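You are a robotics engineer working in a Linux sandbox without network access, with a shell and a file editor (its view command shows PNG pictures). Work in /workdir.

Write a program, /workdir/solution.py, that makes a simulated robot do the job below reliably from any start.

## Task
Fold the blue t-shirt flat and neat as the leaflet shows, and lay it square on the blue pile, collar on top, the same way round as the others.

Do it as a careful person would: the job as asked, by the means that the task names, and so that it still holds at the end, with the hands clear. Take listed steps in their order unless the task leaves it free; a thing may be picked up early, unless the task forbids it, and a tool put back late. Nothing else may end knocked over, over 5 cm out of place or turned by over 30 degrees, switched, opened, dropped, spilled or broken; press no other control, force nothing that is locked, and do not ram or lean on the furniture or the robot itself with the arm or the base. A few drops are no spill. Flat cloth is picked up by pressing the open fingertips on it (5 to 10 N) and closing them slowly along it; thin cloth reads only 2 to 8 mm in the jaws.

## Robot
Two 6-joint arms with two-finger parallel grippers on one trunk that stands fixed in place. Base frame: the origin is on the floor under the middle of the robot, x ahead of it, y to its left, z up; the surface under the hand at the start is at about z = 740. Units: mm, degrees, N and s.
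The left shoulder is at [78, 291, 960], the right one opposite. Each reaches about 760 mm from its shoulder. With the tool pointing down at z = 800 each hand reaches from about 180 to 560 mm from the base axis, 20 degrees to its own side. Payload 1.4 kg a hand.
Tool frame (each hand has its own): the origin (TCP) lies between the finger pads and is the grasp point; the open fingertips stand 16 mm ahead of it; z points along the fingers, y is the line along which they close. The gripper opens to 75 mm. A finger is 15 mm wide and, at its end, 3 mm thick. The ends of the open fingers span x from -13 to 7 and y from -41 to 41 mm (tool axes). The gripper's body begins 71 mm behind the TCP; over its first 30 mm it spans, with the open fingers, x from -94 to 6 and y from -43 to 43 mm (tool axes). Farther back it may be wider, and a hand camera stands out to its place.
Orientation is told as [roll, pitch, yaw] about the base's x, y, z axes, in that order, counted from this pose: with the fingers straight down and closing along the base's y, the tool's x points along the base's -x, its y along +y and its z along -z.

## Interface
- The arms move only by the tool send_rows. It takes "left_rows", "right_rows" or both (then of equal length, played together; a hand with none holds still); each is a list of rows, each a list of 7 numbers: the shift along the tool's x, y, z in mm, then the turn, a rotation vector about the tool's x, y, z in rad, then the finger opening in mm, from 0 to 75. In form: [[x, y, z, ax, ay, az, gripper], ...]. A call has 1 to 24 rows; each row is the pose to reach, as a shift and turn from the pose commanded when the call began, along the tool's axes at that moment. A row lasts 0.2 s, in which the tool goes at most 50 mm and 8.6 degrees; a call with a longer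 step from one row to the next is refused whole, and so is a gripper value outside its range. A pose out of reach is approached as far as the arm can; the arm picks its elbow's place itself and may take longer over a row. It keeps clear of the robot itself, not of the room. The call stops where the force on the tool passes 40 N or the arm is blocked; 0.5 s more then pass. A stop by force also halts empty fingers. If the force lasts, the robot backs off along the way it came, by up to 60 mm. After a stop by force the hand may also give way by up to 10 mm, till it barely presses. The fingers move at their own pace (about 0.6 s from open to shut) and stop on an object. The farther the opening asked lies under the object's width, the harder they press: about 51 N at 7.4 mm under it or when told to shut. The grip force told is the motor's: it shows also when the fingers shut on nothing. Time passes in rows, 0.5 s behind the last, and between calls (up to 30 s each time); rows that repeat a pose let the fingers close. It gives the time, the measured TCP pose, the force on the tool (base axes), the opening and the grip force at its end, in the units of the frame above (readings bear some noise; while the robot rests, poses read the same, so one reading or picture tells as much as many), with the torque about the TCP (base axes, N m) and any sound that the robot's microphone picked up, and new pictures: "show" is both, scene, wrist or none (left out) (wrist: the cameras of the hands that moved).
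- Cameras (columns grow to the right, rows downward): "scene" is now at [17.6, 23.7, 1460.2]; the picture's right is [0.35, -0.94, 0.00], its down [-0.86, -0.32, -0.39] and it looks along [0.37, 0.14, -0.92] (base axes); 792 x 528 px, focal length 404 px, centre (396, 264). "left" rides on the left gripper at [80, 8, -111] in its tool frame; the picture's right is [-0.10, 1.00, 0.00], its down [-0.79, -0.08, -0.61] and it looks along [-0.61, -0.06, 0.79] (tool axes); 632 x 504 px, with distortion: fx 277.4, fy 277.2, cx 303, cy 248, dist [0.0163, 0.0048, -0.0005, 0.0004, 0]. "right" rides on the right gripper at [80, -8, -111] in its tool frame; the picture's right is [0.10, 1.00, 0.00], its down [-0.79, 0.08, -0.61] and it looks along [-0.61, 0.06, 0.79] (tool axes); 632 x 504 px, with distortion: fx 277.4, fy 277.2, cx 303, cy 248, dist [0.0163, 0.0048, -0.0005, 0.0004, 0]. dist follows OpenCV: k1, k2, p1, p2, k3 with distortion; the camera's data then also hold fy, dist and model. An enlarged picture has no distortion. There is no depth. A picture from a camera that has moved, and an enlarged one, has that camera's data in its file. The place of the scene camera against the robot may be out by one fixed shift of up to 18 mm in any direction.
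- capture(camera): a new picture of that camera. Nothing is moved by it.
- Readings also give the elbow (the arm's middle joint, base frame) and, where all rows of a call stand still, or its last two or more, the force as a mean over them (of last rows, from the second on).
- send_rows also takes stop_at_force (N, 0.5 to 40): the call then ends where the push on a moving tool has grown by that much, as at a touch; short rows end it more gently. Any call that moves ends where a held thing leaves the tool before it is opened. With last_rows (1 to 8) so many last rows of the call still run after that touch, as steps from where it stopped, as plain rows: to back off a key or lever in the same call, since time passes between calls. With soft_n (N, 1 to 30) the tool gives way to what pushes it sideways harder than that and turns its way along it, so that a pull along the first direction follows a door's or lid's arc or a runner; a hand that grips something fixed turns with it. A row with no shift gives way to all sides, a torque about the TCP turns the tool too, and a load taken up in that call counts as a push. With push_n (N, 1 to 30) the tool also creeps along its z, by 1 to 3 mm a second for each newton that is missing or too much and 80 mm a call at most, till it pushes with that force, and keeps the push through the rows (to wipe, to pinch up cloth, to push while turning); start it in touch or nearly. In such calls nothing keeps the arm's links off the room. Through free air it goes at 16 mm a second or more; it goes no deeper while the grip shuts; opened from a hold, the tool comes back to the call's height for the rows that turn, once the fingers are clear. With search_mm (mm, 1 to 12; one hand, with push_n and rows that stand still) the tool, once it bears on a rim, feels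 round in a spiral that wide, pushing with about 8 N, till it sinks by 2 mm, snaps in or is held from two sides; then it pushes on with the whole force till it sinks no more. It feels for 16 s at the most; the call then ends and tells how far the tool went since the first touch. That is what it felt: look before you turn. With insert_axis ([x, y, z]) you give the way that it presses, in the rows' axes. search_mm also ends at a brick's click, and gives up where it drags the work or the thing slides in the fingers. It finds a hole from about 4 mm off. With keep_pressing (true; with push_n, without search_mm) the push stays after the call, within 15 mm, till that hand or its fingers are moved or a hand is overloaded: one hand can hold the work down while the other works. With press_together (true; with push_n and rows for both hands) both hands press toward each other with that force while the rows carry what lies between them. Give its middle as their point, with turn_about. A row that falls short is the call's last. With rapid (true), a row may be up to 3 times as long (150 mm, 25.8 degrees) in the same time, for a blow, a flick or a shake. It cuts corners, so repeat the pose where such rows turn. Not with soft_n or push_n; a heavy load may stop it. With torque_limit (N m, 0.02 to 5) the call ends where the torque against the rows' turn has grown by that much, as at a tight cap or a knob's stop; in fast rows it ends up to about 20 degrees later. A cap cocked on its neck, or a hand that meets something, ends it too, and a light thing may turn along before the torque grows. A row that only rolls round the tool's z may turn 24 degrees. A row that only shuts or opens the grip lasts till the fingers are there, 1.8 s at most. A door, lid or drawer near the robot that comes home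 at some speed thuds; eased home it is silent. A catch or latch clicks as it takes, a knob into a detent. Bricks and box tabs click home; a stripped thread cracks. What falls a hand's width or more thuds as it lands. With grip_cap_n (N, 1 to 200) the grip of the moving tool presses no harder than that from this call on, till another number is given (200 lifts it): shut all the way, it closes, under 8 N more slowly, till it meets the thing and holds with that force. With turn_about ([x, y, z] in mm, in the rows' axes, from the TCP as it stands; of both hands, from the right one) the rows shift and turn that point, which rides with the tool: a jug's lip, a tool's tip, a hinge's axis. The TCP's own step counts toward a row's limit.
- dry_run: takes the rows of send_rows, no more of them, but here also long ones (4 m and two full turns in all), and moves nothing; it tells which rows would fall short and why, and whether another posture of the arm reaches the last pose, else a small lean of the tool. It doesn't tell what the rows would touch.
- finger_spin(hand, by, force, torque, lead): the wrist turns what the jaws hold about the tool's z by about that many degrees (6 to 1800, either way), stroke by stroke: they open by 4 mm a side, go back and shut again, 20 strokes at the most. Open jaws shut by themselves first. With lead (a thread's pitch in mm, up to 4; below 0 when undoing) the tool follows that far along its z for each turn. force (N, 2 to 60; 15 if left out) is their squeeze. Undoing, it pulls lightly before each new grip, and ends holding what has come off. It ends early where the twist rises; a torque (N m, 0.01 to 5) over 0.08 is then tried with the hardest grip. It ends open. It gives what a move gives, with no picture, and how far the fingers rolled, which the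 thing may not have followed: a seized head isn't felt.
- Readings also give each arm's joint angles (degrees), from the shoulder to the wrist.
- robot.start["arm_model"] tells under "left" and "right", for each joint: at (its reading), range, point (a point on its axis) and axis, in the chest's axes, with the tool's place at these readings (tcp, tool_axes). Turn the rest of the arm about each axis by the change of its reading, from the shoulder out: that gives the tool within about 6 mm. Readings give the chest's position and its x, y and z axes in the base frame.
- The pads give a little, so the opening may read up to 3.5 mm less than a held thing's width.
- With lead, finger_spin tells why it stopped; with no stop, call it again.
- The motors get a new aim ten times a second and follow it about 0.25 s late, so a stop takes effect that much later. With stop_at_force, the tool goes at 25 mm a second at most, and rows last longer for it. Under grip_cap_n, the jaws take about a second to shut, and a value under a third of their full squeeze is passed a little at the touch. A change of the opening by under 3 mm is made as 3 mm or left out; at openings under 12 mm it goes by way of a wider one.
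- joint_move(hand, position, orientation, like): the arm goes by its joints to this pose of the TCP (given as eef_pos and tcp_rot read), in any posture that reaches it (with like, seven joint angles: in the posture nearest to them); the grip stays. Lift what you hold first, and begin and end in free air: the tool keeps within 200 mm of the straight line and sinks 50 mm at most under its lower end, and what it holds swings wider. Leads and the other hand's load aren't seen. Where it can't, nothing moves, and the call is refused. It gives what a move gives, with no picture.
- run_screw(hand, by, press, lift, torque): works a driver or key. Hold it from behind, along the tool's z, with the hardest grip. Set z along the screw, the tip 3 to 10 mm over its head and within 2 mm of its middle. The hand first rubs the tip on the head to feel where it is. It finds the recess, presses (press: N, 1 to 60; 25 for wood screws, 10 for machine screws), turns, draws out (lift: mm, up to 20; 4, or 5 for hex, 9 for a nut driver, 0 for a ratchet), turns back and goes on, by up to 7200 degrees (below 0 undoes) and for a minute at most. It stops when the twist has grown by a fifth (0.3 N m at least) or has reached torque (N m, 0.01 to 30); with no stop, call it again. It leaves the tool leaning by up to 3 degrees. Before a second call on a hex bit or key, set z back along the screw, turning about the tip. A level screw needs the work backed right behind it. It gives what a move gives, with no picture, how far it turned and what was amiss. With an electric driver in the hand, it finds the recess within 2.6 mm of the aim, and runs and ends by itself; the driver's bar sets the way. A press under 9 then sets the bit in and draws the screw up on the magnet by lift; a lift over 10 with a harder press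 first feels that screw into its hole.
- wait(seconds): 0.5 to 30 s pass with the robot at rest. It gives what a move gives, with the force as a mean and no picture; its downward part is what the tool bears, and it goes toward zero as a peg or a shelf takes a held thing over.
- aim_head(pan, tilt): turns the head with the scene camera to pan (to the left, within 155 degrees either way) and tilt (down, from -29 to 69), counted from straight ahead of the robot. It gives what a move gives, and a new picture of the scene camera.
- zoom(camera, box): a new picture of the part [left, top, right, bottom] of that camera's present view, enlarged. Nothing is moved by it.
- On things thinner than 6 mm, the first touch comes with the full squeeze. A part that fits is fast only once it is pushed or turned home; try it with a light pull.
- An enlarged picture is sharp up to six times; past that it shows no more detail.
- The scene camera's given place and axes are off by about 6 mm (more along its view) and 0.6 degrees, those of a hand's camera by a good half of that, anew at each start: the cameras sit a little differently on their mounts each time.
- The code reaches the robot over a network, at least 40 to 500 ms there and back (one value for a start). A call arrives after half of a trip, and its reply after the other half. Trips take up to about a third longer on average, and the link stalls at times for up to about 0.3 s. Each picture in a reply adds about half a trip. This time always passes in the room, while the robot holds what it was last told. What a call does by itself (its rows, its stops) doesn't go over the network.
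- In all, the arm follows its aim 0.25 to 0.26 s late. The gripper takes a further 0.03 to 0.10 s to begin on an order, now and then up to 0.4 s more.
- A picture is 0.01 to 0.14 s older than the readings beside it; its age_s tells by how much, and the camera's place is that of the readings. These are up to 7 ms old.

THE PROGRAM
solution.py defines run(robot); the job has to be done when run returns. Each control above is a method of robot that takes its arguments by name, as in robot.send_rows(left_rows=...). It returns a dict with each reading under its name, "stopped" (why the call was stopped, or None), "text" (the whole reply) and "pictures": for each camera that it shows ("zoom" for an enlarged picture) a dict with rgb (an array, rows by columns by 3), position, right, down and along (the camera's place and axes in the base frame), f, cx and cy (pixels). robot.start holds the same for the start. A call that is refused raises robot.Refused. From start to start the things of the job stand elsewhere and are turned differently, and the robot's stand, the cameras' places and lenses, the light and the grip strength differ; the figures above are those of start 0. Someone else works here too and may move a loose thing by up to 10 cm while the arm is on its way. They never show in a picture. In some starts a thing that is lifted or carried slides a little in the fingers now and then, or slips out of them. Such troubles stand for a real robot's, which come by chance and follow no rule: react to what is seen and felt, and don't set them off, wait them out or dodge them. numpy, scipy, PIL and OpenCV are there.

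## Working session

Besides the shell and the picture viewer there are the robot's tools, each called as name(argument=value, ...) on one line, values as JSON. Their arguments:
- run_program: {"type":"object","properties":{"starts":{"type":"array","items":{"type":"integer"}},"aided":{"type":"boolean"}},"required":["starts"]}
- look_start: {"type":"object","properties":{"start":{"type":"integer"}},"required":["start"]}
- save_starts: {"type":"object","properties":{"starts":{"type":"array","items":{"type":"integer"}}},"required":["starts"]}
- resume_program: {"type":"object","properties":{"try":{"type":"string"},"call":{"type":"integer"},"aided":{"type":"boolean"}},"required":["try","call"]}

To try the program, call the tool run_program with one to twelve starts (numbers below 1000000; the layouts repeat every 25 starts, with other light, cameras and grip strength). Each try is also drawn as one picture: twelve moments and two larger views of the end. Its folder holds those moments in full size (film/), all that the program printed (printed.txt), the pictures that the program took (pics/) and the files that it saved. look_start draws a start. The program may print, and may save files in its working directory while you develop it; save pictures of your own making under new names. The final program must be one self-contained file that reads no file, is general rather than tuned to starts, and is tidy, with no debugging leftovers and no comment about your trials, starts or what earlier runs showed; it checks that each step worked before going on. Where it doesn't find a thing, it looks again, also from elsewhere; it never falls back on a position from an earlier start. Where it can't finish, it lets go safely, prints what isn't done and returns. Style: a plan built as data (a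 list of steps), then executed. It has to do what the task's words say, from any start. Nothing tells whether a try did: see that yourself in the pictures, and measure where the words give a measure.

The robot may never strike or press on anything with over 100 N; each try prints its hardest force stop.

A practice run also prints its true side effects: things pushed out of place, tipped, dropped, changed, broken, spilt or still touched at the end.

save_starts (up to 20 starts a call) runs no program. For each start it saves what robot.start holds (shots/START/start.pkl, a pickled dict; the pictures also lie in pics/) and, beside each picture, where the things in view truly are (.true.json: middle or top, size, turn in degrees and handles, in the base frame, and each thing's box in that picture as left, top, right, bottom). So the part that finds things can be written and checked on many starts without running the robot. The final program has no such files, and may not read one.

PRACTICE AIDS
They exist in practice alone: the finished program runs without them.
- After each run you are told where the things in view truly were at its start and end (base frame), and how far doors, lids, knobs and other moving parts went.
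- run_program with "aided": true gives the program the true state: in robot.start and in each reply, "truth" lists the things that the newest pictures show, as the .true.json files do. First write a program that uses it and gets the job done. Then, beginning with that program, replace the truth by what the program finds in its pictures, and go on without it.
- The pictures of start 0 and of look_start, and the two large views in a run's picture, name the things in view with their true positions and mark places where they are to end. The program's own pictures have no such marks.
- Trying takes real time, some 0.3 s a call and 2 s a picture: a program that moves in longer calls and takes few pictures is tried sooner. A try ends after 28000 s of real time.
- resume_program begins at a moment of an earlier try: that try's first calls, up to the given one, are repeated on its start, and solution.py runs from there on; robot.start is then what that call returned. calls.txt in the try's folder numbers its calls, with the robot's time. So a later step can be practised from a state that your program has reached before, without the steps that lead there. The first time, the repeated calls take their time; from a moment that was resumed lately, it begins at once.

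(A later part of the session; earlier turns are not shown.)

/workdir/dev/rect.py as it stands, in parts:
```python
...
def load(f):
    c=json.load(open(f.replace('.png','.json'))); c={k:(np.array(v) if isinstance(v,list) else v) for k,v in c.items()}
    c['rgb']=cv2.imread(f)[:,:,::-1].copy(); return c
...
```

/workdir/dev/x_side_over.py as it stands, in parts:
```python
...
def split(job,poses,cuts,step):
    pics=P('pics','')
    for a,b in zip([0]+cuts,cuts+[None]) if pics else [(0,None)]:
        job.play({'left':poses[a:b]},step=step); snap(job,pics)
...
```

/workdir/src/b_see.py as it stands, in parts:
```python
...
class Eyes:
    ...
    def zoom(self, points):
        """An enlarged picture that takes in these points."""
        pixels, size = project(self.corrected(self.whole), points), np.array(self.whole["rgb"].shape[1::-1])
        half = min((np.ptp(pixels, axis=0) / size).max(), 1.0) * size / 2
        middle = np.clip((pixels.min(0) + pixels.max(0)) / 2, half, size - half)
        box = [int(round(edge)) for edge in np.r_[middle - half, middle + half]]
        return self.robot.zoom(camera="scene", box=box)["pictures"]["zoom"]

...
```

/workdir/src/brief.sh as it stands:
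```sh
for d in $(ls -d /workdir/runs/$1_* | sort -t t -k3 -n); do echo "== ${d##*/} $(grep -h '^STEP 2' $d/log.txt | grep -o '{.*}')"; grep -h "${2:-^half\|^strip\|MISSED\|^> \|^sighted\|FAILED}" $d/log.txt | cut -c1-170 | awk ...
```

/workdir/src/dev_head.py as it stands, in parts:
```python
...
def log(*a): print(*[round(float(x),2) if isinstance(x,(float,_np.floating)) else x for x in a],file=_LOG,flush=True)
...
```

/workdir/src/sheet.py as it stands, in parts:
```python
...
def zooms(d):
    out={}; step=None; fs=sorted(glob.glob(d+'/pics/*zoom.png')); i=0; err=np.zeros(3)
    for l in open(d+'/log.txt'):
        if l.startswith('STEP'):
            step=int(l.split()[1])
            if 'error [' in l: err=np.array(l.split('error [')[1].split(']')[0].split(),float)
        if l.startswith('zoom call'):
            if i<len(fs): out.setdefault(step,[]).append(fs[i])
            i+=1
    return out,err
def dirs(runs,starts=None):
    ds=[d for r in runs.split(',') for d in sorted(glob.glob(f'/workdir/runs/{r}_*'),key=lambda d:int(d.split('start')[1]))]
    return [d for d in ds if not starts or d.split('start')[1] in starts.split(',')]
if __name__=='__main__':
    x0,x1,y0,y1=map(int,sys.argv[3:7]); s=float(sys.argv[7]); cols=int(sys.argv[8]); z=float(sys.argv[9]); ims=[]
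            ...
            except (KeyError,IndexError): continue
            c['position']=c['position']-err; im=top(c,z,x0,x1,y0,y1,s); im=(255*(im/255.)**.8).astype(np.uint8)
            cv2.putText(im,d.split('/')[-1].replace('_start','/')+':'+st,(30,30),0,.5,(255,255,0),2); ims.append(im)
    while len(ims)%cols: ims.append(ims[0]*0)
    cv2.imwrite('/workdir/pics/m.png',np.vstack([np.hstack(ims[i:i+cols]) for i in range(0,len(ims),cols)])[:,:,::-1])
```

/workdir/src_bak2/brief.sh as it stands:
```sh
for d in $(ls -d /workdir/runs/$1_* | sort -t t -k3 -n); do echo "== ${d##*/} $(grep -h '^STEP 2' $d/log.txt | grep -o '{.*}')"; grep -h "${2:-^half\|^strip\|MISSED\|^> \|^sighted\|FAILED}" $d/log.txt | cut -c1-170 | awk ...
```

run_program(starts=[100,103,104,107,108,109,110,112,115,119,122,124], aided=true)

```text
start 100: the program ran to its end; ended at 251 s after 129 calls; force stops 0; side effects: none; picture: runs/037_start100/film.png
truly, at the start (base frame, mm): blue t-shirt middle [484.0, 55.0, 742.0], its own corners (two of the hem, then the upper outer ends) [[269.0, -133.0, 742.0], [238.0, 199.0, 741.0], [575.0, 316.0, 743.0], [622.0, -186.0, 743.0]], the middle of its top edge [686.0, 73.0, 742.0], 100% lying open; folded blue t-shirt middle [532.0, 446.0, 771.0], turned -89.0 degrees; folded blue t-shirt middle [542.0, 450.0, 750.0], turned -92.0 degrees
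truly, at the end (base frame, mm): blue t-shirt middle [537.0, 435.0, 791.0], its own corners (two of the hem, then the upper outer ends) [[622.0, 543.0, 772.0], [635.0, 376.0, 785.0], [579.0, 458.0, 788.0], [576.0, 416.0, 792.0]], the middle of its top edge [652.0, 420.0, 783.0], 30% lying open; red pillar candle middle [337.0, 670.0, 771.0], turned 90.0 degrees; candle socket middle [337.0, 755.0, 748.0], turned 90.0 degrees; top frame middle [452.0, 710.0, 746.0], turned -90.0 degrees
The shirt is folded and lies on the pile.

start 103: the program ran to its end; ended at 80 s after 47 calls; force stops 0; side effects: none; picture: runs/037_start103/film.png
truly, at the start (base frame, mm): blue t-shirt middle [428.0, 0.0, 742.0], its own corners (two of the hem, then the upper outer ends) [[197.0, -167.0, 742.0], [197.0, 166.0, 742.0], [543.0, 252.0, 743.0], [543.0, -252.0, 743.0]], the middle of its top edge [631.0, 0.0, 742.0], 100% lying open; folded blue t-shirt middle [373.0, 442.0, 771.0], turned -115.0 degrees; folded blue t-shirt middle [382.0, 446.0, 750.0], turned -117.0 degrees
truly, at the end (base frame, mm): blue t-shirt middle [416.0, -8.0, 744.0], its own corners (two of the hem, then the upper outer ends) [[179.0, -140.0, 742.0], [227.0, 183.0, 742.0], [525.0, -4.0, 765.0], [522.0, -239.0, 742.0]], the middle of its top edge [619.0, 10.0, 742.0], 85% lying open; red pillar candle middle [237.0, 620.0, 771.0], turned 90.0 degrees; candle socket middle [237.0, 705.0, 748.0], turned 90.0 degrees; folded blue t-shirt middle [373.0, 442.0, 771.0], turned -115.0 degrees; top frame middle [352.0, 660.0, 746.0], turned -90.0 degrees; folded blue t-shirt middle [382.0, 446.0, 750.0], turned -117.0 degrees; lantern base middle [357.0, 830.0, 752.0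], turned -90.0 degrees; lantern roof middle [497.0, 660.0, 772.0], turned -90.0 degrees
Could not fold the first side and sleeve in: the cloth's edge is not where it was seen.
Not done: fold the first side and sleeve in; make room at the other corner; fold the second side and sleeve in; make room at the hem; fold the hem to the collar; turn the packet round; slide the pile within reach of both hands; turn the packet over onto the pile; square it on the pile

start 104: the program ran to its end; ended at 266 s after 124 calls; force stops 0; side effects: none; picture: runs/037_start104/film.png
truly, at the start (base frame, mm): blue t-shirt middle [447.0, -140.0, 742.0], its own corners (two of the hem, then the upper outer ends) [[214.0, -304.0, 742.0], [218.0, 29.0, 742.0], [565.0, 111.0, 743.0], [559.0, -394.0, 743.0]], the middle of its top edge [650.0, -143.0, 742.0], 100% lying open; folded blue t-shirt middle [464.0, 295.0, 771.0], turned -117.0 degrees; folded blue t-shirt middle [473.0, 299.0, 750.0], turned -120.0 degrees
truly, at the end (base frame, mm): blue t-shirt middle [453.0, 275.0, 795.0], its own corners (two of the hem, then the upper outer ends) [[509.0, 256.0, 783.0], [518.0, 197.0, 796.0], [496.0, 275.0, 797.0], [467.0, 249.0, 790.0]], the middle of its top edge [552.0, 239.0, 797.0], 28% lying open; red pillar candle middle [287.0, 520.0, 771.0], turned 90.0 degrees; candle socket middle [287.0, 605.0, 748.0], turned 90.0 degrees; top frame middle [402.0, 560.0, 746.0], turned -90.0 degrees; lantern base middle [407.0, 730.0, 752.0], turned -90.0 degrees; folded blue t-shirt middle [461.0, 285.0, 771.0], turned -119.0 degrees
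The shirt is folded and lies on the pile.

start 107: the program ran to its end; ended at 276 s after 169 calls; force stops 0; side effects: none; picture: runs/037_start107/film.png
truly, at the start (base frame, mm): blue t-shirt middle [401.0, 57.0, 742.0], its own corners (two of the hem, then the upper outer ends) [[166.0, -105.0, 742.0], [173.0, 228.0, 742.0], [521.0, 307.0, 743.0], [510.0, -198.0, 743.0]], the middle of its top edge [604.0, 53.0, 742.0], 100% lying open; folded blue t-shirt middle [353.0, 452.0, 771.0], turned -89.0 degrees; folded blue t-shirt middle [363.0, 455.0, 750.0], turned -92.0 degrees; leaflet middle [732.0, 392.0, 873.0], turned -86.0 degrees
truly, at the end (base frame, mm): blue t-shirt middle [326.0, 407.0, 784.0], its own corners (two of the hem, then the upper outer ends) [[374.0, 444.0, 789.0], [267.0, 342.0, 742.0], [370.0, 317.0, 741.0], [374.0, 439.0, 801.0]], the middle of its top edge [422.0, 480.0, 784.0], 30% lying open; red pillar candle middle [237.0, 670.0, 771.0], turned 90.0 degrees; folded blue t-shirt middle [351.0, 451.0, 771.0], turned -90.0 degrees; folded blue t-shirt middle [360.0, 445.0, 750.0], turned -92.0 degrees; candle socket middle [237.0, 755.0, 748.0], turned 90.0 degrees; top frame middle [352.0, 710.0, 746.0], turned -90.0 degrees
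Could not square it on the pile: it did not come out right.
Not done: square it on the pile

start 108: the program ran to its end; ended at 271 s after 164 calls; force stops 0; side effects: none; picture: runs/037_start108/film.png
truly, at the start (base frame, mm): blue t-shirt middle [528.0, 50.0, 742.0], its own corners (two of the hem, then the upper outer ends) [[297.0, -116.0, 742.0], [296.0, 217.0, 742.0], [643.0, 303.0, 743.0], [643.0, -202.0, 743.0]], the middle of its top edge [731.0, 50.0, 742.0], 100% lying open
truly, at the end (base frame, mm): blue t-shirt middle [521.0, 474.0, 794.0], its own corners (two of the hem, then the upper outer ends) [[603.0, 551.0, 790.0], [632.0, 425.0, 787.0], [556.0, 483.0, 786.0], [564.0, 461.0, 798.0]], the middle of its top edge [631.0, 504.0, 782.0], 30% lying open; red pillar candle middle [337.0, 670.0, 771.0], turned 90.0 degrees; candle socket middle [337.0, 755.0, 748.0], turned 90.0 degrees
The shirt is folded and lies on the pile.

start 109: the program ran to its end; ended at 249 s after 136 calls; force stops 0; side effects: none; picture: runs/037_start109/film.png
truly, at the start (base frame, mm): blue t-shirt middle [409.0, -26.0, 742.0], its own corners (two of the hem, then the upper outer ends) [[177.0, -192.0, 742.0], [178.0, 141.0, 742.0], [525.0, 226.0, 743.0], [523.0, -278.0, 743.0]], the middle of its top edge [612.0, -26.0, 742.0], 100% lying open; folded blue t-shirt middle [427.0, 434.0, 771.0], turned -67.0 degrees; folded blue t-shirt middle [435.0, 441.0, 750.0], turned -70.0 degrees
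truly, at the end (base frame, mm): blue t-shirt middle [430.0, 422.0, 793.0], its own corners (two of the hem, then the upper outer ends) [[492.0, 509.0, 786.0], [550.0, 413.0, 785.0], [468.0, 472.0, 799.0], [484.0, 405.0, 787.0]], the middle of its top edge [527.0, 475.0, 781.0], 29% lying open; red pillar candle middle [237.0, 620.0, 771.0], turned 90.0 degrees; candle socket middle [237.0, 705.0, 748.0], turned 90.0 degrees; top frame middle [352.0, 660.0, 746.0], turned -90.0 degrees; folded blue t-shirt middle [424.0, 424.0, 771.0], turned -63.0 degrees; folded blue t-shirt middle [434.0, 421.0, 750.0], turned -66.0 degrees
The shirt is folded and lies on the pile.

start 110: the program ran to its end; ended at 232 s after 129 calls; force stops 0; side effects: none; picture: runs/037_start110/film.png
truly, at the start (base frame, mm): blue t-shirt middle [431.0, -143.0, 742.0], its own corners (two of the hem, then the upper outer ends) [[210.0, -323.0, 742.0], [190.0, 9.0, 741.0], [530.0, 116.0, 743.0], [562.0, -387.0, 743.0]], the middle of its top edge [633.0, -130.0, 742.0], 100% lying open; folded blue t-shirt middle [385.0, 347.0, 771.0], turned -103.0 degrees; folded blue t-shirt middle [395.0, 346.0, 750.0], turned -106.0 degrees
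truly, at the end (base frame, mm): blue t-shirt middle [395.0, 332.0, 795.0], its own corners (two of the hem, then the upper outer ends) [[501.0, 360.0, 787.0], [489.0, 255.0, 786.0], [434.0, 360.0, 797.0], [419.0, 296.0, 786.0]], the middle of its top edge [505.0, 301.0, 783.0], 29% lying open; red pillar candle middle [287.0, 520.0, 771.0], turned 90.0 degrees; candle socket middle [287.0, 605.0, 748.0], turned 90.0 degrees; top frame middle [402.0, 560.0, 746.0], turned -90.0 degrees; folded blue t-shirt middle [395.0, 333.0, 771.0], turned -102.0 degrees; folded blue t-shirt middle [404.0, 324.0, 750.0], turned -103.0 degrees; lantern base middle [407.0, 730.0, 752.0], turned -90.0 degrees
The shirt is folded and lies on the pile.

start 112: the program ran to its end; ended at 228 s after 112 calls; force stops 0; side effects: class pile was pushed out of place; picture: runs/037_start112/film.png
truly, at the start (base frame, mm): blue t-shirt middle [528.0, 100.0, 742.0], its own corners (two of the hem, then the upper outer ends) [[297.0, -66.0, 742.0], [296.0, 267.0, 742.0], [643.0, 353.0, 743.0], [643.0, -152.0, 743.0]], the middle of its top edge [731.0, 100.0, 742.0], 100% lying open; folded blue t-shirt middle [468.0, 488.0, 771.0], turned -60.0 degrees; folded blue t-shirt middle [474.0, 493.0, 750.0], turned -63.0 degrees
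truly, at the end (base frame, mm): blue t-shirt middle [467.0, 502.0, 785.0], its own corners (two of the hem, then the upper outer ends) [[502.0, 629.0, 761.0], [603.0, 467.0, 771.0], [501.0, 527.0, 778.0], [519.0, 513.0, 786.0]], the middle of its top edge [565.0, 549.0, 767.0], 32% lying open; red pillar candle middle [337.0, 720.0, 771.0], turned 90.0 degrees; folded blue t-shirt middle [453.0, 500.0, 765.0], turned -60.0 degrees; candle socket middle [337.0, 805.0, 748.0], turned 90.0 degrees
The shirt is folded and lies on the pile.

start 115: the program ran to its end; ended at 289 s after 161 calls; force stops 1, the hardest at 40 N; side effects: none; picture: runs/037_start115/film.png
truly, at the start (base frame, mm): blue t-shirt middle [456.0, -60.0, 742.0], its own corners (two of the hem, then the upper outer ends) [[221.0, -221.0, 742.0], [229.0, 112.0, 742.0], [575.0, 188.0, 742.0], [565.0, -315.0, 743.0]], the middle of its top edge [659.0, -65.0, 742.0], 100% lying open; folded blue t-shirt middle [470.0, 322.0, 771.0], turned -74.0 degrees; folded blue t-shirt middle [480.0, 334.0, 750.0], turned -76.0 degrees
truly, at the end (base frame, mm): blue t-shirt middle [494.0, 339.0, 801.0], its own corners (two of the hem, then the upper outer ends) [[569.0, 247.0, 783.0], [515.0, 338.0, 787.0], [524.0, 327.0, 814.0], [586.0, 306.0, 798.0]], the middle of its top edge [524.0, 234.0, 783.0], 27% lying open; red pillar candle middle [287.0, 570.0, 771.0], turned 90.0 degrees; candle socket middle [287.0, 655.0, 748.0], turned 90.0 degrees; top frame middle [402.0, 610.0, 746.0], turned -90.0 degrees; lantern base middle [407.0, 780.0, 752.0], turned -90.0 degrees; folded blue t-shirt middle [475.0, 316.0, 771.0], turned -77.0 degrees
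Could not turn the packet over onto the pile: the shirt does not lie face up on the pile.
Could not slide the pile back to its place: the pile is not in sight.
Not done: turn the packet over onto the pile; square it on the pile; slide the pile back to its place

start 119: the program ran to its end; ended at 41 s after 30 calls; force stops 0; side effects: none; picture: runs/037_start119/film.png
truly, at the start (base frame, mm): blue t-shirt middle [410.0, -55.0, 742.0], its own corners (two of the hem, then the upper outer ends) [[176.0, -218.0, 742.0], [181.0, 115.0, 742.0], [529.0, 195.0, 743.0], [521.0, -309.0, 743.0]], the middle of its top edge [613.0, -58.0, 742.0], 100% lying open; folded blue t-shirt middle [327.0, 365.0, 771.0], turned -113.0 degrees; folded blue t-shirt middle [336.0, 370.0, 750.0], turned -116.0 degrees
truly, at the end (base frame, mm): blue t-shirt middle [410.0, -55.0, 742.0], its own corners (two of the hem, then the upper outer ends) [[176.0, -218.0, 742.0], [181.0, 115.0, 742.0], [529.0, 195.0, 742.0], [521.0, -309.0, 742.0]], the middle of its top edge [613.0, -58.0, 742.0], 100% lying open; red pillar candle middle [237.0, 570.0, 771.0], turned 90.0 degrees; candle socket middle [237.0, 655.0, 748.0], turned 90.0 degrees; folded blue t-shirt middle [327.0, 365.0, 771.0], turned -113.0 degrees; top frame middle [352.0, 610.0, 746.0], turned -90.0 degrees; folded blue t-shirt middle [336.0, 370.0, 750.0], turned -116.0 degrees; lantern base middle [357.0, 780.0, 752.0], turned -90.0 degrees; lantern roof middle [497.0, 610.0, 772.0], turned -90.0 degrees
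Could not fold the first side and sleeve in: the fingertips did not meet the table.
Not done: fold the first side and sleeve in; make room at the other corner; fold the second side and sleeve in; make room at the hem; fold the hem to the collar; turn the packet round; slide the pile within reach of both hands; turn the packet over onto the pile; square it on the pile

start 122: the program ran to its end; ended at 222 s after 132 calls; force stops 0; side effects: class pile was pushed out of place; picture: runs/037_start122/film.png
truly, at the start (base frame, mm): blue t-shirt middle [478.0, 50.0, 742.0], its own corners (two of the hem, then the upper outer ends) [[247.0, -117.0, 742.0], [247.0, 216.0, 742.0], [593.0, 302.0, 743.0], [593.0, -202.0, 743.0]], the middle of its top edge [681.0, 50.0, 742.0], 100% lying open; folded blue t-shirt middle [467.0, 448.0, 771.0], turned -66.0 degrees; folded blue t-shirt middle [474.0, 454.0, 750.0], turned -68.0 degrees
truly, at the end (base frame, mm): blue t-shirt middle [453.0, 443.0, 772.0], its own corners (two of the hem, then the upper outer ends) [[533.0, 541.0, 768.0], [587.0, 431.0, 774.0], [489.0, 488.0, 766.0], [492.0, 415.0, 783.0]], the middle of its top edge [549.0, 490.0, 768.0], 27% lying open; red pillar candle middle [287.0, 670.0, 771.0], turned 90.0 degrees; candle socket middle [287.0, 755.0, 748.0], turned 90.0 degrees; top frame middle [402.0, 710.0, 746.0], turned -90.0 degrees; folded blue t-shirt middle [465.0, 433.0, 750.0], turned -70.0 degrees
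The shirt is folded and lies on the pile.

start 124: the program ran to its end; ended at 243 s after 127 calls; force stops 0; side effects: none; picture: runs/037_start124/film.png
truly, at the start (base frame, mm): blue t-shirt middle [453.0, 112.0, 742.0], its own corners (two of the hem, then the upper outer ends) [[216.0, -46.0, 742.0], [227.0, 286.0, 742.0], [577.0, 360.0, 743.0], [559.0, -144.0, 743.0]], the middle of its top edge [656.0, 105.0, 742.0], 100% lying open; folded blue t-shirt middle [407.0, 493.0, 771.0], turned -71.0 degrees; folded blue t-shirt middle [416.0, 503.0, 750.0], turned -74.0 degrees
truly, at the end (base frame, mm): blue t-shirt middle [407.0, 483.0, 792.0], its own corners (two of the hem, then the upper outer ends) [[478.0, 589.0, 787.0], [543.0, 455.0, 779.0], [432.0, 519.0, 786.0], [443.0, 475.0, 796.0]], the middle of its top edge [508.0, 519.0, 787.0], 30% lying open; red pillar candle middle [287.0, 720.0, 771.0], turned 90.0 degrees; folded blue t-shirt middle [402.0, 485.0, 771.0], turned -68.0 degrees; folded blue t-shirt middle [414.0, 482.0, 750.0], turned -71.0 degrees; candle socket middle [287.0, 805.0, 748.0], turned 90.0 degrees; top frame middle [402.0, 760.0, 746.0], turned -90.0 degrees
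The shirt is folded and lies on the pile.
```

```bash
cd /workdir/src; bash brief.sh 037 '^half\|^strip\|MISSED\|^> \|^sighted\|FAILED\|RETRY\|AGAIN\|^collar\|^packet\|^on pile\|^home' | cut -c1-260
```

```text
== 037_start100 {'PH': 12}
sighted right [ 6. -8.] 0.59; sighted left [-2. -7.] 0.94; half Spot((249.1,3.8),7.7) 0.8 [ 98.5  99.5 100.5 102.5 103.5 104.5 106.5 109.5 113.5]
half Spot((249.1,3.8),7.7) 0.81 [ 98.5  99.5 100.5 102.5 103.5 104.5 106.5 109.5 113.5]
sighted left [3. 5.] 0.65; sighted right [-2. 12.] 0.71; half Spot((247.4,3.3),4.7) 0.72 [108.5 107.5 107.5 106.5 107.5 108.5 108.5 110.5 111.5]
strip Spot((245.3,10.5),5.4) length 427.06 off 8.7 0.91 [198. 199. 199. 197. 197. 196. 196. 196. 196. 194. 196. 197. 199. 201. 201.]
strip Spot((245.8,10.4),5.4) length 426.74 off 9.65 0.93 [198. 199. 199. 198. 196. 196. 196. 197. 196. 193. 196. 196. 199. 201. 200.]
sighted left [-3. -8.] 0.86; sighted right [1. 7.] 0.69; collar [321.2  -3.7] -1.13 0.49
packet Spot((434.8,29.1),4.8) length 209.0 [195. 194. 192. 194. 195. 195. 197. 198. 198. 199. 199.]
packet Spot((339.2,-82.0),188.9) length 215.0 [193. 191. 193. 193. 193. 195. 196. 196. 198. 198. 194.]
sighted left [3. 1.] 0.77; sighted right [ 13. -18.] 0.49; on pile [ 28.3 -23. ] 7.69 0.8
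on pile [ 15.8 -11.6] -3.81 0.7
home [-11.8  10.3] 14.04
AGAIN slide the pile back to its place
RETRY the fingers came down on something beside the pile
home [-2.7 26.2] 13.78
AGAIN slide the pile back to its place
home [  8.  -15.2] 3.94
== 037_start103 {}
sighted left [-1. 19.] 0.37; sighted right [ 14. -11.] 0.56; MISSED ['right']; MISSED ['right']; RETRY the cloth was not carried all the way
half Spot((180.6,18.3),-2.7) 0.62 [142.5 120.5 101.5  99.5  97.5  97.5  97.5  97.5  96.5]
AGAIN fold the first side and sleeve in
sighted right [  2. -21.] 0.09; RETRY the cloth's edge is not where it was seen
half Spot((179.8,18.3),-2.7) 0.62 [143.5 121.5 101.5  99.5  97.5  97.5  96.5  97.5  96.5]
AGAIN fold the first side and sleeve in
sighted right [ -1. -20.] 0.07; RETRY the cloth's edge is not where it was seen
half Spot((179.8,18.3),-2.7) 0.62 [143.5 121.5 101.5  99.5  97.5  97.5  96.5  97.5  96.5]
AGAIN fold the first side and sleeve in
FAILED fold the first side and sleeve in the cloth's edge is not where it was seen
== 037_start104 {'RL': [10, 20, 0]}
sighted left [17.  1.] 0.48; sighted right [ 3. 15.] 0.82; half Spot((203.7,-20.1),-1.3) 0.84 [ 98.5  98.5  98.5  99.5  99.5 100.5 103.5 106.5 110.5]
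half Spot((203.7,-20.1),-1.3) 0.84 [ 98.5  98.5  98.5  99.5  99.5 100.5 103.5 106.5 110.5]
sighted right [1. 3.] 0.67; sighted left [-11. -20.] 0.42; half Spot((203.0,-7.8),-1.8) 0.76 [122.5 125.5 123.5 121.5 120.5 119.5 120.5 121.5 122.5]
strip Spot((201.9,-25.9),-1.5) length 421.59 off -9.31 0.85 [211. 213. 213. 213. 210. 210. 209. 209. 209. 207. 208. 209. 210. 211. 211.]
strip Spot((231.2,-30.8),-0.4) length 427.13 off -7.86 0.86 [211. 212. 212. 211. 210. 209. 209. 208. 208. 206. 206. 209. 210. 210. 211.]
sighted left [ -3. -24.] 0.59; sighted right [11. 19.] 0.62; collar [319.4 -10.2] 1.68 0.92
packet Spot((441.8,-44.1),2.0) length 193.0 [201. 204. 203. 204. 206. 208. 208. 209. 209. 211. 209.]
packet Spot((324.9,-95.2),190.3) length 199.0 [198. 200. 202. 205. 205. 207. 208. 209. 209. 210. 211.]
sighted left [ 4. -1.] 0.74; sighted right [12. -9.] 0.56; on pile [15.2  0.2] 8.19 0.83
on pile [10.8  0.3] 6.56 0.8
home [  1.7 -11.8] -3.6
== 037_start107 {}
sighted right [-3. -2.] 0.64; sighted left [-9. -7.] 0.74; half Spot((157.8,15.1),0.3) 0.48 [ 82.5  59.5  51.5  43.5  61.5  71.5  84.5  94.5 101.5]
half Spot((173.3,8.8),1.1) 0.57 [84.5 77.5 66.5 57.5 66.5 74.5 82.5 91.5 97.5]
sighted left [3. 5.] 0.76; sighted right [1. 8.] 0.74; half Spot((154.7,42.4),-3.8) 0.42 [ 84.5  86.5  90.5  92.5  93.5  94.5  98.5 100.5 102.5]
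strip Spot((154.4,35.4),-1.2) length 400.71 off -1.05 0.93 [191. 188. 185. 181. 174. 169. 167. 170. 176. 178. 182. 187. 191. 192. 193.]
strip Spot((243.1,40.3),-2.6) length 423.08 off -3.87 0.89 [193. 193. 189. 184. 176. 171. 167. 171. 176. 177. 180. 185. 190. 193. 195.]
sighted left [ 5. -8.] 0.73; sighted right [2. 4.] 0.37; collar [328.3   3.6] -1.32 0.53
packet Spot((441.9,23.0),91.5) length 198.0 [143. 177. 192. 205. 200. 202. 201. 199. 202. 203. 209.]
packet Spot((344.7,-59.7),184.4) length 213.0 [113. 192. 196. 206. 217. 210. 207. 204. 202. 201. 203.]
sighted left [11.  5.] 0.51; sighted right [ -5. -22.] 0.52; MISSED ['left']; on pile [ 33.3 -30.5] 43.57 0.59
on pile [-1.6  2.5] 45.49 0.62
AGAIN square it on the pile
on pile [-5.9  3.9] 35.36 0.62
AGAIN square it on the pile
on pile [-4.4 -3.1] 32.6 0.65
AGAIN square it on the pile
FAILED square it on the pile it did not come out right
home [-2.7 -6.4] -0.84
== 037_start108 {'PH': 12}
sighted right [-9. -9.] 0.46; sighted left [-7.  6.] 0.69; half Spot((291.7,0.0),0.7) 0.87 [94.5 94.5 95.5 94.5 94.5 93.5 92.5 92.5 92.5]
half Spot((291.7,0.0),0.7) 0.87 [94.5 94.5 95.5 94.5 94.5 93.5 92.5 92.5 92.5]
sighted left [7. 4.] 0.59; sighted right [14. -3.] 0.55; MISSED ['right']; MISSED ['right']; MISSED ['right']; RETRY the cloth could not be pinched
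half Spot((290.0,10.7),-0.1) 0.81 [169.5 169.5 169.5 169.5 168.5 169.5 233.5 245.5 185.5]
AGAIN fold the second side and sleeve in
sighted left [10.  2.] 0.48; sighted right [24.  5.] 0.48; MISSED ['right']; MISSED ['right']; half Spot((291.8,29.7),-3.3) 0.7 [100.5  97.5 101.5 102.5 104.5 105.5 107.5 109.5 110.5]
strip Spot((293.4,31.6),-1.9) length 424.89 off -6.45 0.91 [190. 189. 188. 191. 192. 193. 195. 195. 196. 194. 195. 197. 198. 199. 197.]
strip Spot((294.9,31.6),-1.9) length 423.38 off -7.27 0.91 [190. 189. 190. 191. 192. 193. 195. 195. 196. 194. 195. 197. 198. 199. 197.]
sighted left [-3. 14.] 0.66; sighted right [ 0. -5.] 0.22; collar [316.7 -16.8] -3.67 0.7
packet Spot((427.6,16.5),-5.4) length 211.0 [194. 194. 192. 193. 195. 196. 196. 197. 196. 196. 195.]
packet Spot((361.3,-60.2),189.9) length 219.0 [193. 193. 193. 193. 195. 196. 196. 196. 196. 196. 195.]
sighted left [-1.  2.] 0.6; sighted right [  8. -21.] 0.57; on pile [3.3 2.4] -2.34 0.84
on pile [3.3 2.4] -2.34 0.84
home [10.3 10.8] -8.33
== 037_start109 {}
sighted left [4. 5.] 0.42; sighted right [2. 9.] 0.3; half Spot((164.8,-14.9),0.4) 0.61 [100.5 100.5  96.5  94.5  91.5  90.5  91.5  91.5  92.5]
half Spot((186.5,-14.6),1.2) 0.65 [100.5 100.5  97.5  94.5  92.5  91.5  91.5  92.5  92.5]
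sighted right [0. 0.] 0.4; sighted left [ -2. -13.] 0.83; half Spot((170.1,-5.8),-0.9) 0.68 [103.5 103.5  99.5  91.5  91.5  93.5  93.5  97.5  97.5]
strip Spot((171.5,-12.4),-0.3) length 418.97 off -4.65 0.9 [191. 193. 192. 189. 185. 181. 177. 180. 181. 182. 183. 184. 186. 186. 187.]
strip Spot((245.8,-18.5),0.2) length 426.48 off -2.05 0.93 [189. 192. 192. 191. 188. 186. 183. 184. 184. 184. 182. 183. 185. 185. 185.]
sighted left [  1. -14.] 0.84; sighted right [9. 9.] 0.3; collar [322.5   3.3] 2.47 0.53
packet Spot((442.5,-16.8),0.6) length 209.0 [183. 182. 182. 182. 184. 185. 185. 185. 185. 185. 185.]
packet Spot((333.0,-81.7),178.0) length 216.0 [182. 180. 180. 182. 183. 185. 184. 185. 186. 186. 187.]
sighted left [9. 2.] 0.83; sighted right [  5. -23.] 0.45; on pile [ 24.1 -12.1] -7.72 0.77
on pile [14.4 -5.7] -1.29 0.75
home [-7.6 -4.6] 4.22
== 037_start110 {'RL': [10, 20, 0], 'PH': 12}
sighted left [3. 2.] 0.64; sighted right [-6. 10.] 0.92; half Spot((183.6,-25.7),4.2) 0.66 [96.5 93.5 92.5 91.5 90.5 91.5 90.5 90.5 90.5]
half Spot((183.6,-25.7),4.2) 0.66 [96.5 93.5 92.5 91.5 90.5 91.5 90.5 90.5 90.5]
sighted right [ 7. -4.] 0.71; sighted left [ 4. -3.] 0.9; half Spot((175.2,-17.3),0.5) 0.69 [ 95.5  96.5  94.5  90.5  83.5  91.5  93.5  98.5 100.5]
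strip Spot((174.4,-19.2),0.3) length 423.74 off 1.44 0.91 [184. 184. 184. 183. 182. 179. 177. 171. 179. 180. 183. 185. 187. 188. 189.]
strip Spot((237.9,-22.5),1.7) length 427.0 off 3.34 0.92 [184. 186. 185. 185. 185. 183. 180. 172. 179. 182. 183. 184. 187. 188. 188.]
sighted left [1. 5.] 0.69; sighted right [ 1. 15.] 0.65; collar [318.2  10.5] 2.52 0.53
packet Spot((440.5,-8.4),1.1) length 206.0 [187. 185. 185. 185. 185. 188. 188. 188. 188. 189. 186.]
packet Spot((356.8,-90.5),195.3) length 211.0 [182. 181. 183. 182. 183. 187. 188. 188. 189. 189. 188.]
sighted left [3. 7.] 0.9; sighted right [ 10. -19.] 0.54; on pile [ 18.7 -17. ] 1.09 0.79
on pile [ 14.5 -16.6] -2.34 0.74
home [12.6 -8.1] 2.54
== 037_start112 {}
sighted right [ 6. -5.] 0.65; sighted left [-2. -2.] 0.83; half Spot((289.9,-9.6),2.3) 0.87 [96.5 94.5 94.5 94.5 92.5 93.5 93.5 96.5 98.5]
half Spot((289.9,-9.6),2.3) 0.86 [96.5 94.5 94.5 94.5 92.5 93.5 93.5 96.5 98.5]
sighted left [3. 1.] 0.7; sighted right [-1.  9.] 0.95; half Spot((285.8,-6.3),2.5) 0.75 [109.5 108.5 105.5  98.5 101.5 102.5 103.5 106.5 106.5]
strip Spot((285.0,1.1),2.7) length 425.78 off 1.56 0.93 [202. 199. 198. 196. 192. 186. 187. 187. 188. 187. 189. 190. 194. 194. 195.]
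strip Spot((284.4,1.7),2.5) length 426.54 off 1.4 0.93 [201. 199. 198. 197. 192. 187. 187. 188. 188. 187. 190. 190. 194. 195. 195.]
sighted left [1. 2.] 0.85; sighted right [ 2. 10.] 0.79; collar [330.3  -9.9] -1.8 0.56
packet Spot((447.0,8.8),-1.2) length 209.0 [191. 190. 188. 193. 193. 194. 196. 197. 195. 195. 195.]
packet Spot((390.4,-82.0),194.8) length 222.0 [189. 186. 188. 190. 193. 193. 195. 196. 196. 197. 196.]
sighted left [1. 0.] 0.8; sighted right [  9. -22.] 0.64; on pile [19. -7.] 1.18 0.84
on pile [16.1 -6.9] 0.46 0.82
home [-1.8  9.1] 3.0
== 037_start115 {'PH': 12}
sighted left [10.  4.] 0.51; sighted right [-13.  24.] 0.92; half Spot((223.5,-21.1),0.0) 0.84 [100.5  99.5  98.5  96.5  94.5  93.5  93.5  92.5  91.5]
half Spot((223.5,-21.1),0.0) 0.84 [100.5  99.5  98.5  96.5  94.5  93.5  93.5  92.5  91.5]
> the left forearm leant on something, up to 6 N
> the left forearm leant on something, up to 4 N
sighted right [16. -3.] 0.69; sighted left [ -5. -16.] 0.78; > the right forearm leant on something, up to 25 N
> stopped in row 3 (left hand): the force on the tool passed its limit at 40 N (the readings are from after the stop) (forearm on the other arm); the commanded pose is no
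> the right forearm leant on something, up to 18 N
> the right forearm leant on something, up to 16 N
> the right forearm leant on something, up to 14 N
> the right forearm leant on something, up to 12 N
> the right forearm leant on something, up to 10 N
> the right forearm leant on something, up to 9 N
> the right forearm leant on something, up to 12 N
> the right forearm leant on something, up to 11 N
> the left forearm leant on something, up to 16 N
MISSED ['left']; > the left forearm leant on something, up to 15 N
> the left forearm leant on something, up to 19 N
> the left forearm leant on something, up to 12 N
> the left forearm leant on something, up to 12 N
> the left forearm leant on something, up to 40 N
> hardest press of base, trunk or arm so far: 42 N
> stopped in row 23 (right hand): the arm was blocked (forearm on the other arm); the commanded pose is now the measured one
RETRY the cloth was not carried all the way
> the right forearm leant on something, up to 12 N
> hardest press of base, trunk or arm so far: 42 N
> hardest press of base, trunk or arm so far: 42 N
> hardest press of base, trunk or arm so far: 42 N
> hardest press of base, trunk or arm so far: 42 N
half Spot((210.7,-3.2),-4.6) 0.77 [142.5 137.5 137.5 133.5 129.5 123.5 118.5 125.5 133.5]
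AGAIN fold the second side and sleeve in
> hardest press of base, trunk or arm so far: 42 N
> hardest press of base, trunk or arm so far: 42 N
sighted left [ 4. 19.] 0.55; > hardest press of base, trunk or arm so far: 42 N
> hardest press of base, trunk or arm so far: 42 N
> hardest press of base, trunk or arm so far: 42 N
> hardest press of base, trunk or arm so far: 42 N
> hardest press of base, trunk or arm so far: 42 N
> hardest press of base, trunk or arm so far: 42 N
> hardest press of base, trunk or arm so far: 42 N
> hardest press of base, trunk or arm so far: 42 N
> hardest press of base, trunk or arm so far: 42 N
> hardest press of base, trunk or arm so far: 42 N
> hardest press of base, trunk or arm so far: 42 N
> hardest press of base, trunk or arm so far: 42 N
half Spot((209.1,-2.3),-5.1) 0.72 [ 84.5  93.5 104.5 112.5 116.5 117.5 117.5 125.5 134.5]
strip Spot((211.1,1.7),-9.1) length 421.13 off 24.04 0.89 [172. 174. 183. 191. 197. 202. 204. 207. 208. 208. 206. 210. 213. 218. 221.]
> hardest press of base, trunk or arm so far: 42 N
> hardest press of base, trunk or arm so far: 42 N
> hardest press of base, trunk or arm so far: 42 N
> hardest press of base, trunk or arm so far: 42 N
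> hardest press of base, trunk or arm so far: 42 N
> hardest press of base, trunk or arm so far: 42 N
strip Spot((233.4,-7.1),-7.8) length 425.89 off 21.28 0.89 [175. 181. 187. 192. 198. 202. 203. 204. 206. 205. 204. 207. 211. 216. 218.]
> hardest press of base, trunk or arm so far: 42 N
> hardest press of base, trunk or arm so far: 42 N
sighted left [-6. -3.] 0.54; sighted right [-6. 26.] 0.4; > hardest press of base, trunk or arm so far: 42 N
> hardest press of base, trunk or arm so far: 42 N
> hardest press of base, trunk or arm so far: 42 N
> hardest press of base, trunk or arm so far: 42 N
> hardest press of base, trunk or arm so far: 42 N
> hardest press of base, trunk or arm so far: 42 N
collar [329.3  12.1] -1.32 0.73
> hardest press of base, trunk or arm so far: 42 N
> hardest press of base, trunk or arm so far: 42 N
> hardest press of base, trunk or arm so far: 42 N
> hardest press of base, trunk or arm so far: 42 N
packet Spot((443.6,-20.1),-9.4) length 209.0 [207. 207. 206. 207. 204. 207. 209. 211. 214. 216. 217.]
> hardest press of base, trunk or arm so far: 42 N
> hardest press of base, trunk or arm so far: 42 N
> hardest press of base, trunk or arm so far: 42 N
> hardest press of base, trunk or arm so far: 42 N
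> hardest press of base, trunk or arm so far: 42 N
> hardest press of base, trunk or arm so far: 42 N
> hardest press of base, trunk or arm so far: 42 N
> hardest press of base, trunk or arm so far: 42 N
packet Spot((355.1,-99.6),121.5) length 212.0 [202. 208. 210. 215. 207. 205. 205. 207. 217. 205. 197.]
AGAIN turn the packet round
> hardest press of base, trunk or arm so far: 42 N
> hardest press of base, trunk or arm so far: 42 N
> hardest press of base, trunk or arm so far: 42 N
> hardest press of base, trunk or arm so far: 42 N
> hardest press of base, trunk or arm so far: 42 N
> hardest press of base, trunk or arm so far: 42 N
> hardest press of base, trunk or arm so far: 42 N
> hardest press of base, trunk or arm so far: 42 N
packet Spot((341.1,-84.3),159.6) length 215.0 [200. 208. 205. 204. 203. 176. 188. 205. 214. 203. 193.]
AGAIN turn the packet round
> hardest press of base, trunk or arm so far: 42 N
> hardest press of base, trunk or arm so far: 42 N
> hardest press of base, trunk or arm so far: 42 N
> hardest press of base, trunk or arm so far: 42 N
> hardest press of base, trunk or arm so far: 42 N
> hardest press of base, trunk or arm so far: 42 N
> hardest press of base, trunk or arm so far: 42 N
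> hardest press of base, trunk or arm so far: 42 N
> hardest press of base, trunk or arm so far: 42 N
packet Spot((340.5,-79.2),170.5) length 215.0 [200. 207. 205. 202. 204. 173. 186. 205. 212. 201. 192.]
> hardest press of base, trunk or arm so far: 42 N
> hardest press of base, trunk or arm so far: 42 N
> hardest press of base, trunk or arm so far: 42 N
> hardest press of base, trunk or arm so far: 42 N
> hardest press of base, trunk or arm so far: 42 N
> hardest press of base, trunk or arm so far: 42 N
> hardest press of base, trunk or arm so far: 42 N
> hardest press of base, trunk or arm so far: 42 N
> hardest press of base, trunk or arm so far: 42 N
> hardest press of base, trunk or arm so far: 42 N
sighted left [8. 6.] 0.61; sighted right [  8. -13.] 0.64; > hardest press of base, trunk or arm so far: 42 N
> hardest press of base, trunk or arm so far: 42 N
> hardest press of base, trunk or arm so far: 42 N
> hardest press of base, trunk or arm so far: 42 N
> hardest press of base, trunk or arm so far: 42 N
> hardest press of base, trunk or arm so far: 42 N
> hardest press of base, trunk or arm so far: 42 N
> hardest press of base, trunk or arm so far: 42 N
> hardest press of base, trunk or arm so far: 42 N
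> hardest press of base, trunk or arm so far: 42 N
> hardest press of base, trunk or arm so far: 42 N
> hardest press of base, trunk or arm so far: 42 N
> hardest press of base, trunk or arm so far: 42 N
> hardest press of base, trunk or arm so far: 42 N
> hardest press of base, trunk or arm so far: 42 N
> hardest press of base, trunk or arm so far: 42 N
on pile [-52.9 -27.1] -6.38 0.46
FAILED turn the packet over onto the pile the shirt does not lie face up on the pile
> hardest press of base, trunk or arm so far: 42 N
> hardest press of base, trunk or arm so far: 42 N
> hardest press of base, trunk or arm so far: 42 N
> hardest press of base, trunk or arm so far: 42 N
> hardest press of base, trunk or arm so far: 42 N
> hardest press of base, trunk or arm so far: 42 N
> hardest press of base, trunk or arm so far: 42 N
> hardest press of base, trunk or arm so far: 42 N
> hardest press of base, trunk or arm so far: 42 N
> hardest press of base, trunk or arm so far: 42 N
> hardest press of base, trunk or arm so far: 42 N
> hardest press of base, trunk or arm so far: 42 N
> hardest press of base, trunk or arm so far: 42 N
FAILED slide the pile back to its place the pile is not in sight
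> hardest press of base, trunk or arm so far: 42 N
== 037_start119 {}
sighted left [ 0. -2.] 0.45; sighted right [-16.  13.] 0.63; > right hand out of reach, approached as far as the arm can: row 1 (row 1: the arm would meet the robot's body; short by 18.0 mm and 0.0 degrees)
> right hand out of reach, approached as far as the arm can: row 1 (row 1: the arm would meet the robot's body; short by 3.0 mm and 0.0 degrees)
FAILED fold the first side and sleeve in the fingertips did not meet the table
== 037_start122 {'RL': [10, 20, 0], 'PH': 12}
sighted right [ 6. -2.] 0.62; sighted left [4. 4.] 0.95; RETRY the cloth was not carried all the way
half Spot((244.8,24.9),-0.0) 0.82 [162.5 163.5 164.5 165.5 165.5 212.5 237.5 247.5 183.5]
AGAIN fold the first side and sleeve in
sighted right [5. 0.] 0.6; sighted left [4. 7.] 0.86; half Spot((240.3,9.4),0.5) 0.79 [82.5 83.5 86.5 87.5 87.5 87.5 88.5 90.5 92.5]
half Spot((240.3,9.0),0.5) 0.78 [82.5 83.5 85.5 87.5 87.5 86.5 88.5 90.5 91.5]
sighted left [8. 0.] 0.6; sighted right [6. 3.] 0.76; half Spot((235.5,16.2),0.2) 0.75 [91.5 90.5 89.5 89.5 88.5 85.5 81.5 88.5 96.5]
strip Spot((234.0,17.7),-0.1) length 422.54 off -2.17 0.87 [177. 173. 177. 178. 179. 180. 180. 179. 176. 171. 170. 172. 178. 183. 187.]
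strip Spot((234.5,18.5),-0.3) length 422.48 off -3.41 0.85 [178. 173. 177. 178. 179. 180. 180. 179. 176. 172. 170. 171. 177. 182. 187.]
sighted left [11.  8.] 0.79; sighted right [  9. -10.] 0.46; collar [321.9   2.3] -1.13 0.92
packet Spot((449.2,22.6),2.9) length 209.0 [178. 178. 176. 175. 177. 178. 181. 184. 187. 186. 189.]
packet Spot((330.8,-75.2),179.0) length 216.0 [176. 175. 176. 176. 178. 182. 185. 186. 188. 188. 187.]
sighted left [ 4. 12.] 0.81; sighted right [  2. -12.] 0.47; on pile [4.  4.5] 3.61 0.8
on pile [-0.5  3.7] 4.95 0.75
home [-21.5  -6.3] -1.49
== 037_start124 {}
sighted right [ 9. -3.] 0.65; sighted left [-2. -7.] 0.87; half Spot((206.7,20.1),0.3) 0.8 [ 92.5  95.5  98.5 100.5 101.5 101.5 104.5 108.5 110.5]
half Spot((206.7,20.1),0.3) 0.8 [ 92.5  95.5  98.5 100.5 101.5 101.5 105.5 108.5 110.5]
sighted left [6. 1.] 0.76; sighted right [-2. 14.] 0.98; half Spot((198.7,21.8),-0.7) 0.68 [106.5 105.5 105.5 104.5 105.5 104.5 106.5 108.5 111.5]
strip Spot((187.7,28.8),-0.2) length 424.43 off 9.27 0.89 [195. 194. 195. 195. 196. 195. 194. 195. 194. 193. 193. 195. 198. 199. 201.]
strip Spot((243.8,32.4),-0.9) length 425.8 off 9.09 0.92 [190. 194. 195. 195. 196. 195. 196. 195. 194. 194. 194. 195. 196. 199. 201.]
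sighted left [ 6. -7.] 0.76; sighted right [9. 8.] 0.49; collar [322.2  -1. ] -1.2 0.69
packet Spot((452.0,28.7),-2.0) length 213.0 [196. 196. 196. 196. 196. 197. 197. 198. 199. 200. 198.]
packet Spot((334.0,-78.3),181.5) length 219.0 [189. 190. 189. 192. 193. 195. 197. 197. 198. 200. 199.]
sighted left [10. -1.] 0.61; sighted right [  8. -28.] 0.42; on pile [ 11.8 -25.9] 0.66 0.83
on pile [  5.6 -16.5] -1.6 0.75
home [-7.5 -3.1] 6.17
```

```bash
cd /workdir/src; cat > row.py <<'E'
"""row.py RUN steps half scale z [starts] -- one row per start: top views centred on the shirt's true middle; step:n with n<0 from the end"""
from sheet import *
def shots(d):
    out={}; fs=sorted(glob.glob(d+'/pics/*zoom.png')); err=np.zeros(3); L=open(d+'/log.txt').read().split('\n'); n=sum(l.startswith('zoom call') for l in L); i=len(fs)-n
    for k,l in enumerate(L):
        if l.startswith('STEP'):
            step=int(l.split()[1])
            if 'error [' in l: err=np.array(l.split('error [')[1].split(']')[0].split(),float)
        if l.startswith('zoom call'):
            c=[x for x in L[k+1:k+4] if 'TRUTH c' in x]
            out.setdefault(step,[]).append((fs[i],eval(c[0].split('TRUTH c ')[1].split(' own')[0]) if c else None)); i+=1
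    return out,err
if __name__=='__main__':
    H=int(sys.argv[3]); s=float(sys.argv[4]); cols=int(sys.argv[5]); ims=[]
    for d in dirs(sys.argv[1],sys.argv[6] if len(sys.argv)>6 else None):
        Z,err=shots(d)
        for st in sys.argv[2].split(','):
            k,n=(list(map(int,st.split(':')))+[-1])[:2]
            try: f,m=Z[k][n]; c=load(f)
            except (KeyError,IndexError): ims.append(np.zeros((int(np.ceil(2*H*s)),)*2+(3,),np.uint8)); continue
            m=m or [450,0,745]; c['position']=c['position']-err; x,y=int(m[0])-5,int(m[1])
            im=top(c,min(m[2]+5,805),x-H,x+H,y-H,y+H,s,False); im=(255*(im/255.)**.8).astype(np.uint8)
            cv2.putText(im,d.split('start')[1]+':'+st,(3,14),0,.5,(255,0,0),2); ims.append(im)
    while len(ims)%cols: ims.append(ims[0]*0)
    h=min(i.shape[0] for i in ims); ims=[i[:h,:h] for i in ims]
    cv2.imwrite('/workdir/pics/m.png',np.vstack([np.hstack(ims[i:i+cols]) for i in range(0,len(ims),cols)])[:,:,::-1])
E
python3 row.py 037 5,6,7,9,10 200 0.48 10 100,104,107,108,109,110,112,115,122,124
```

```text
(no output)
```

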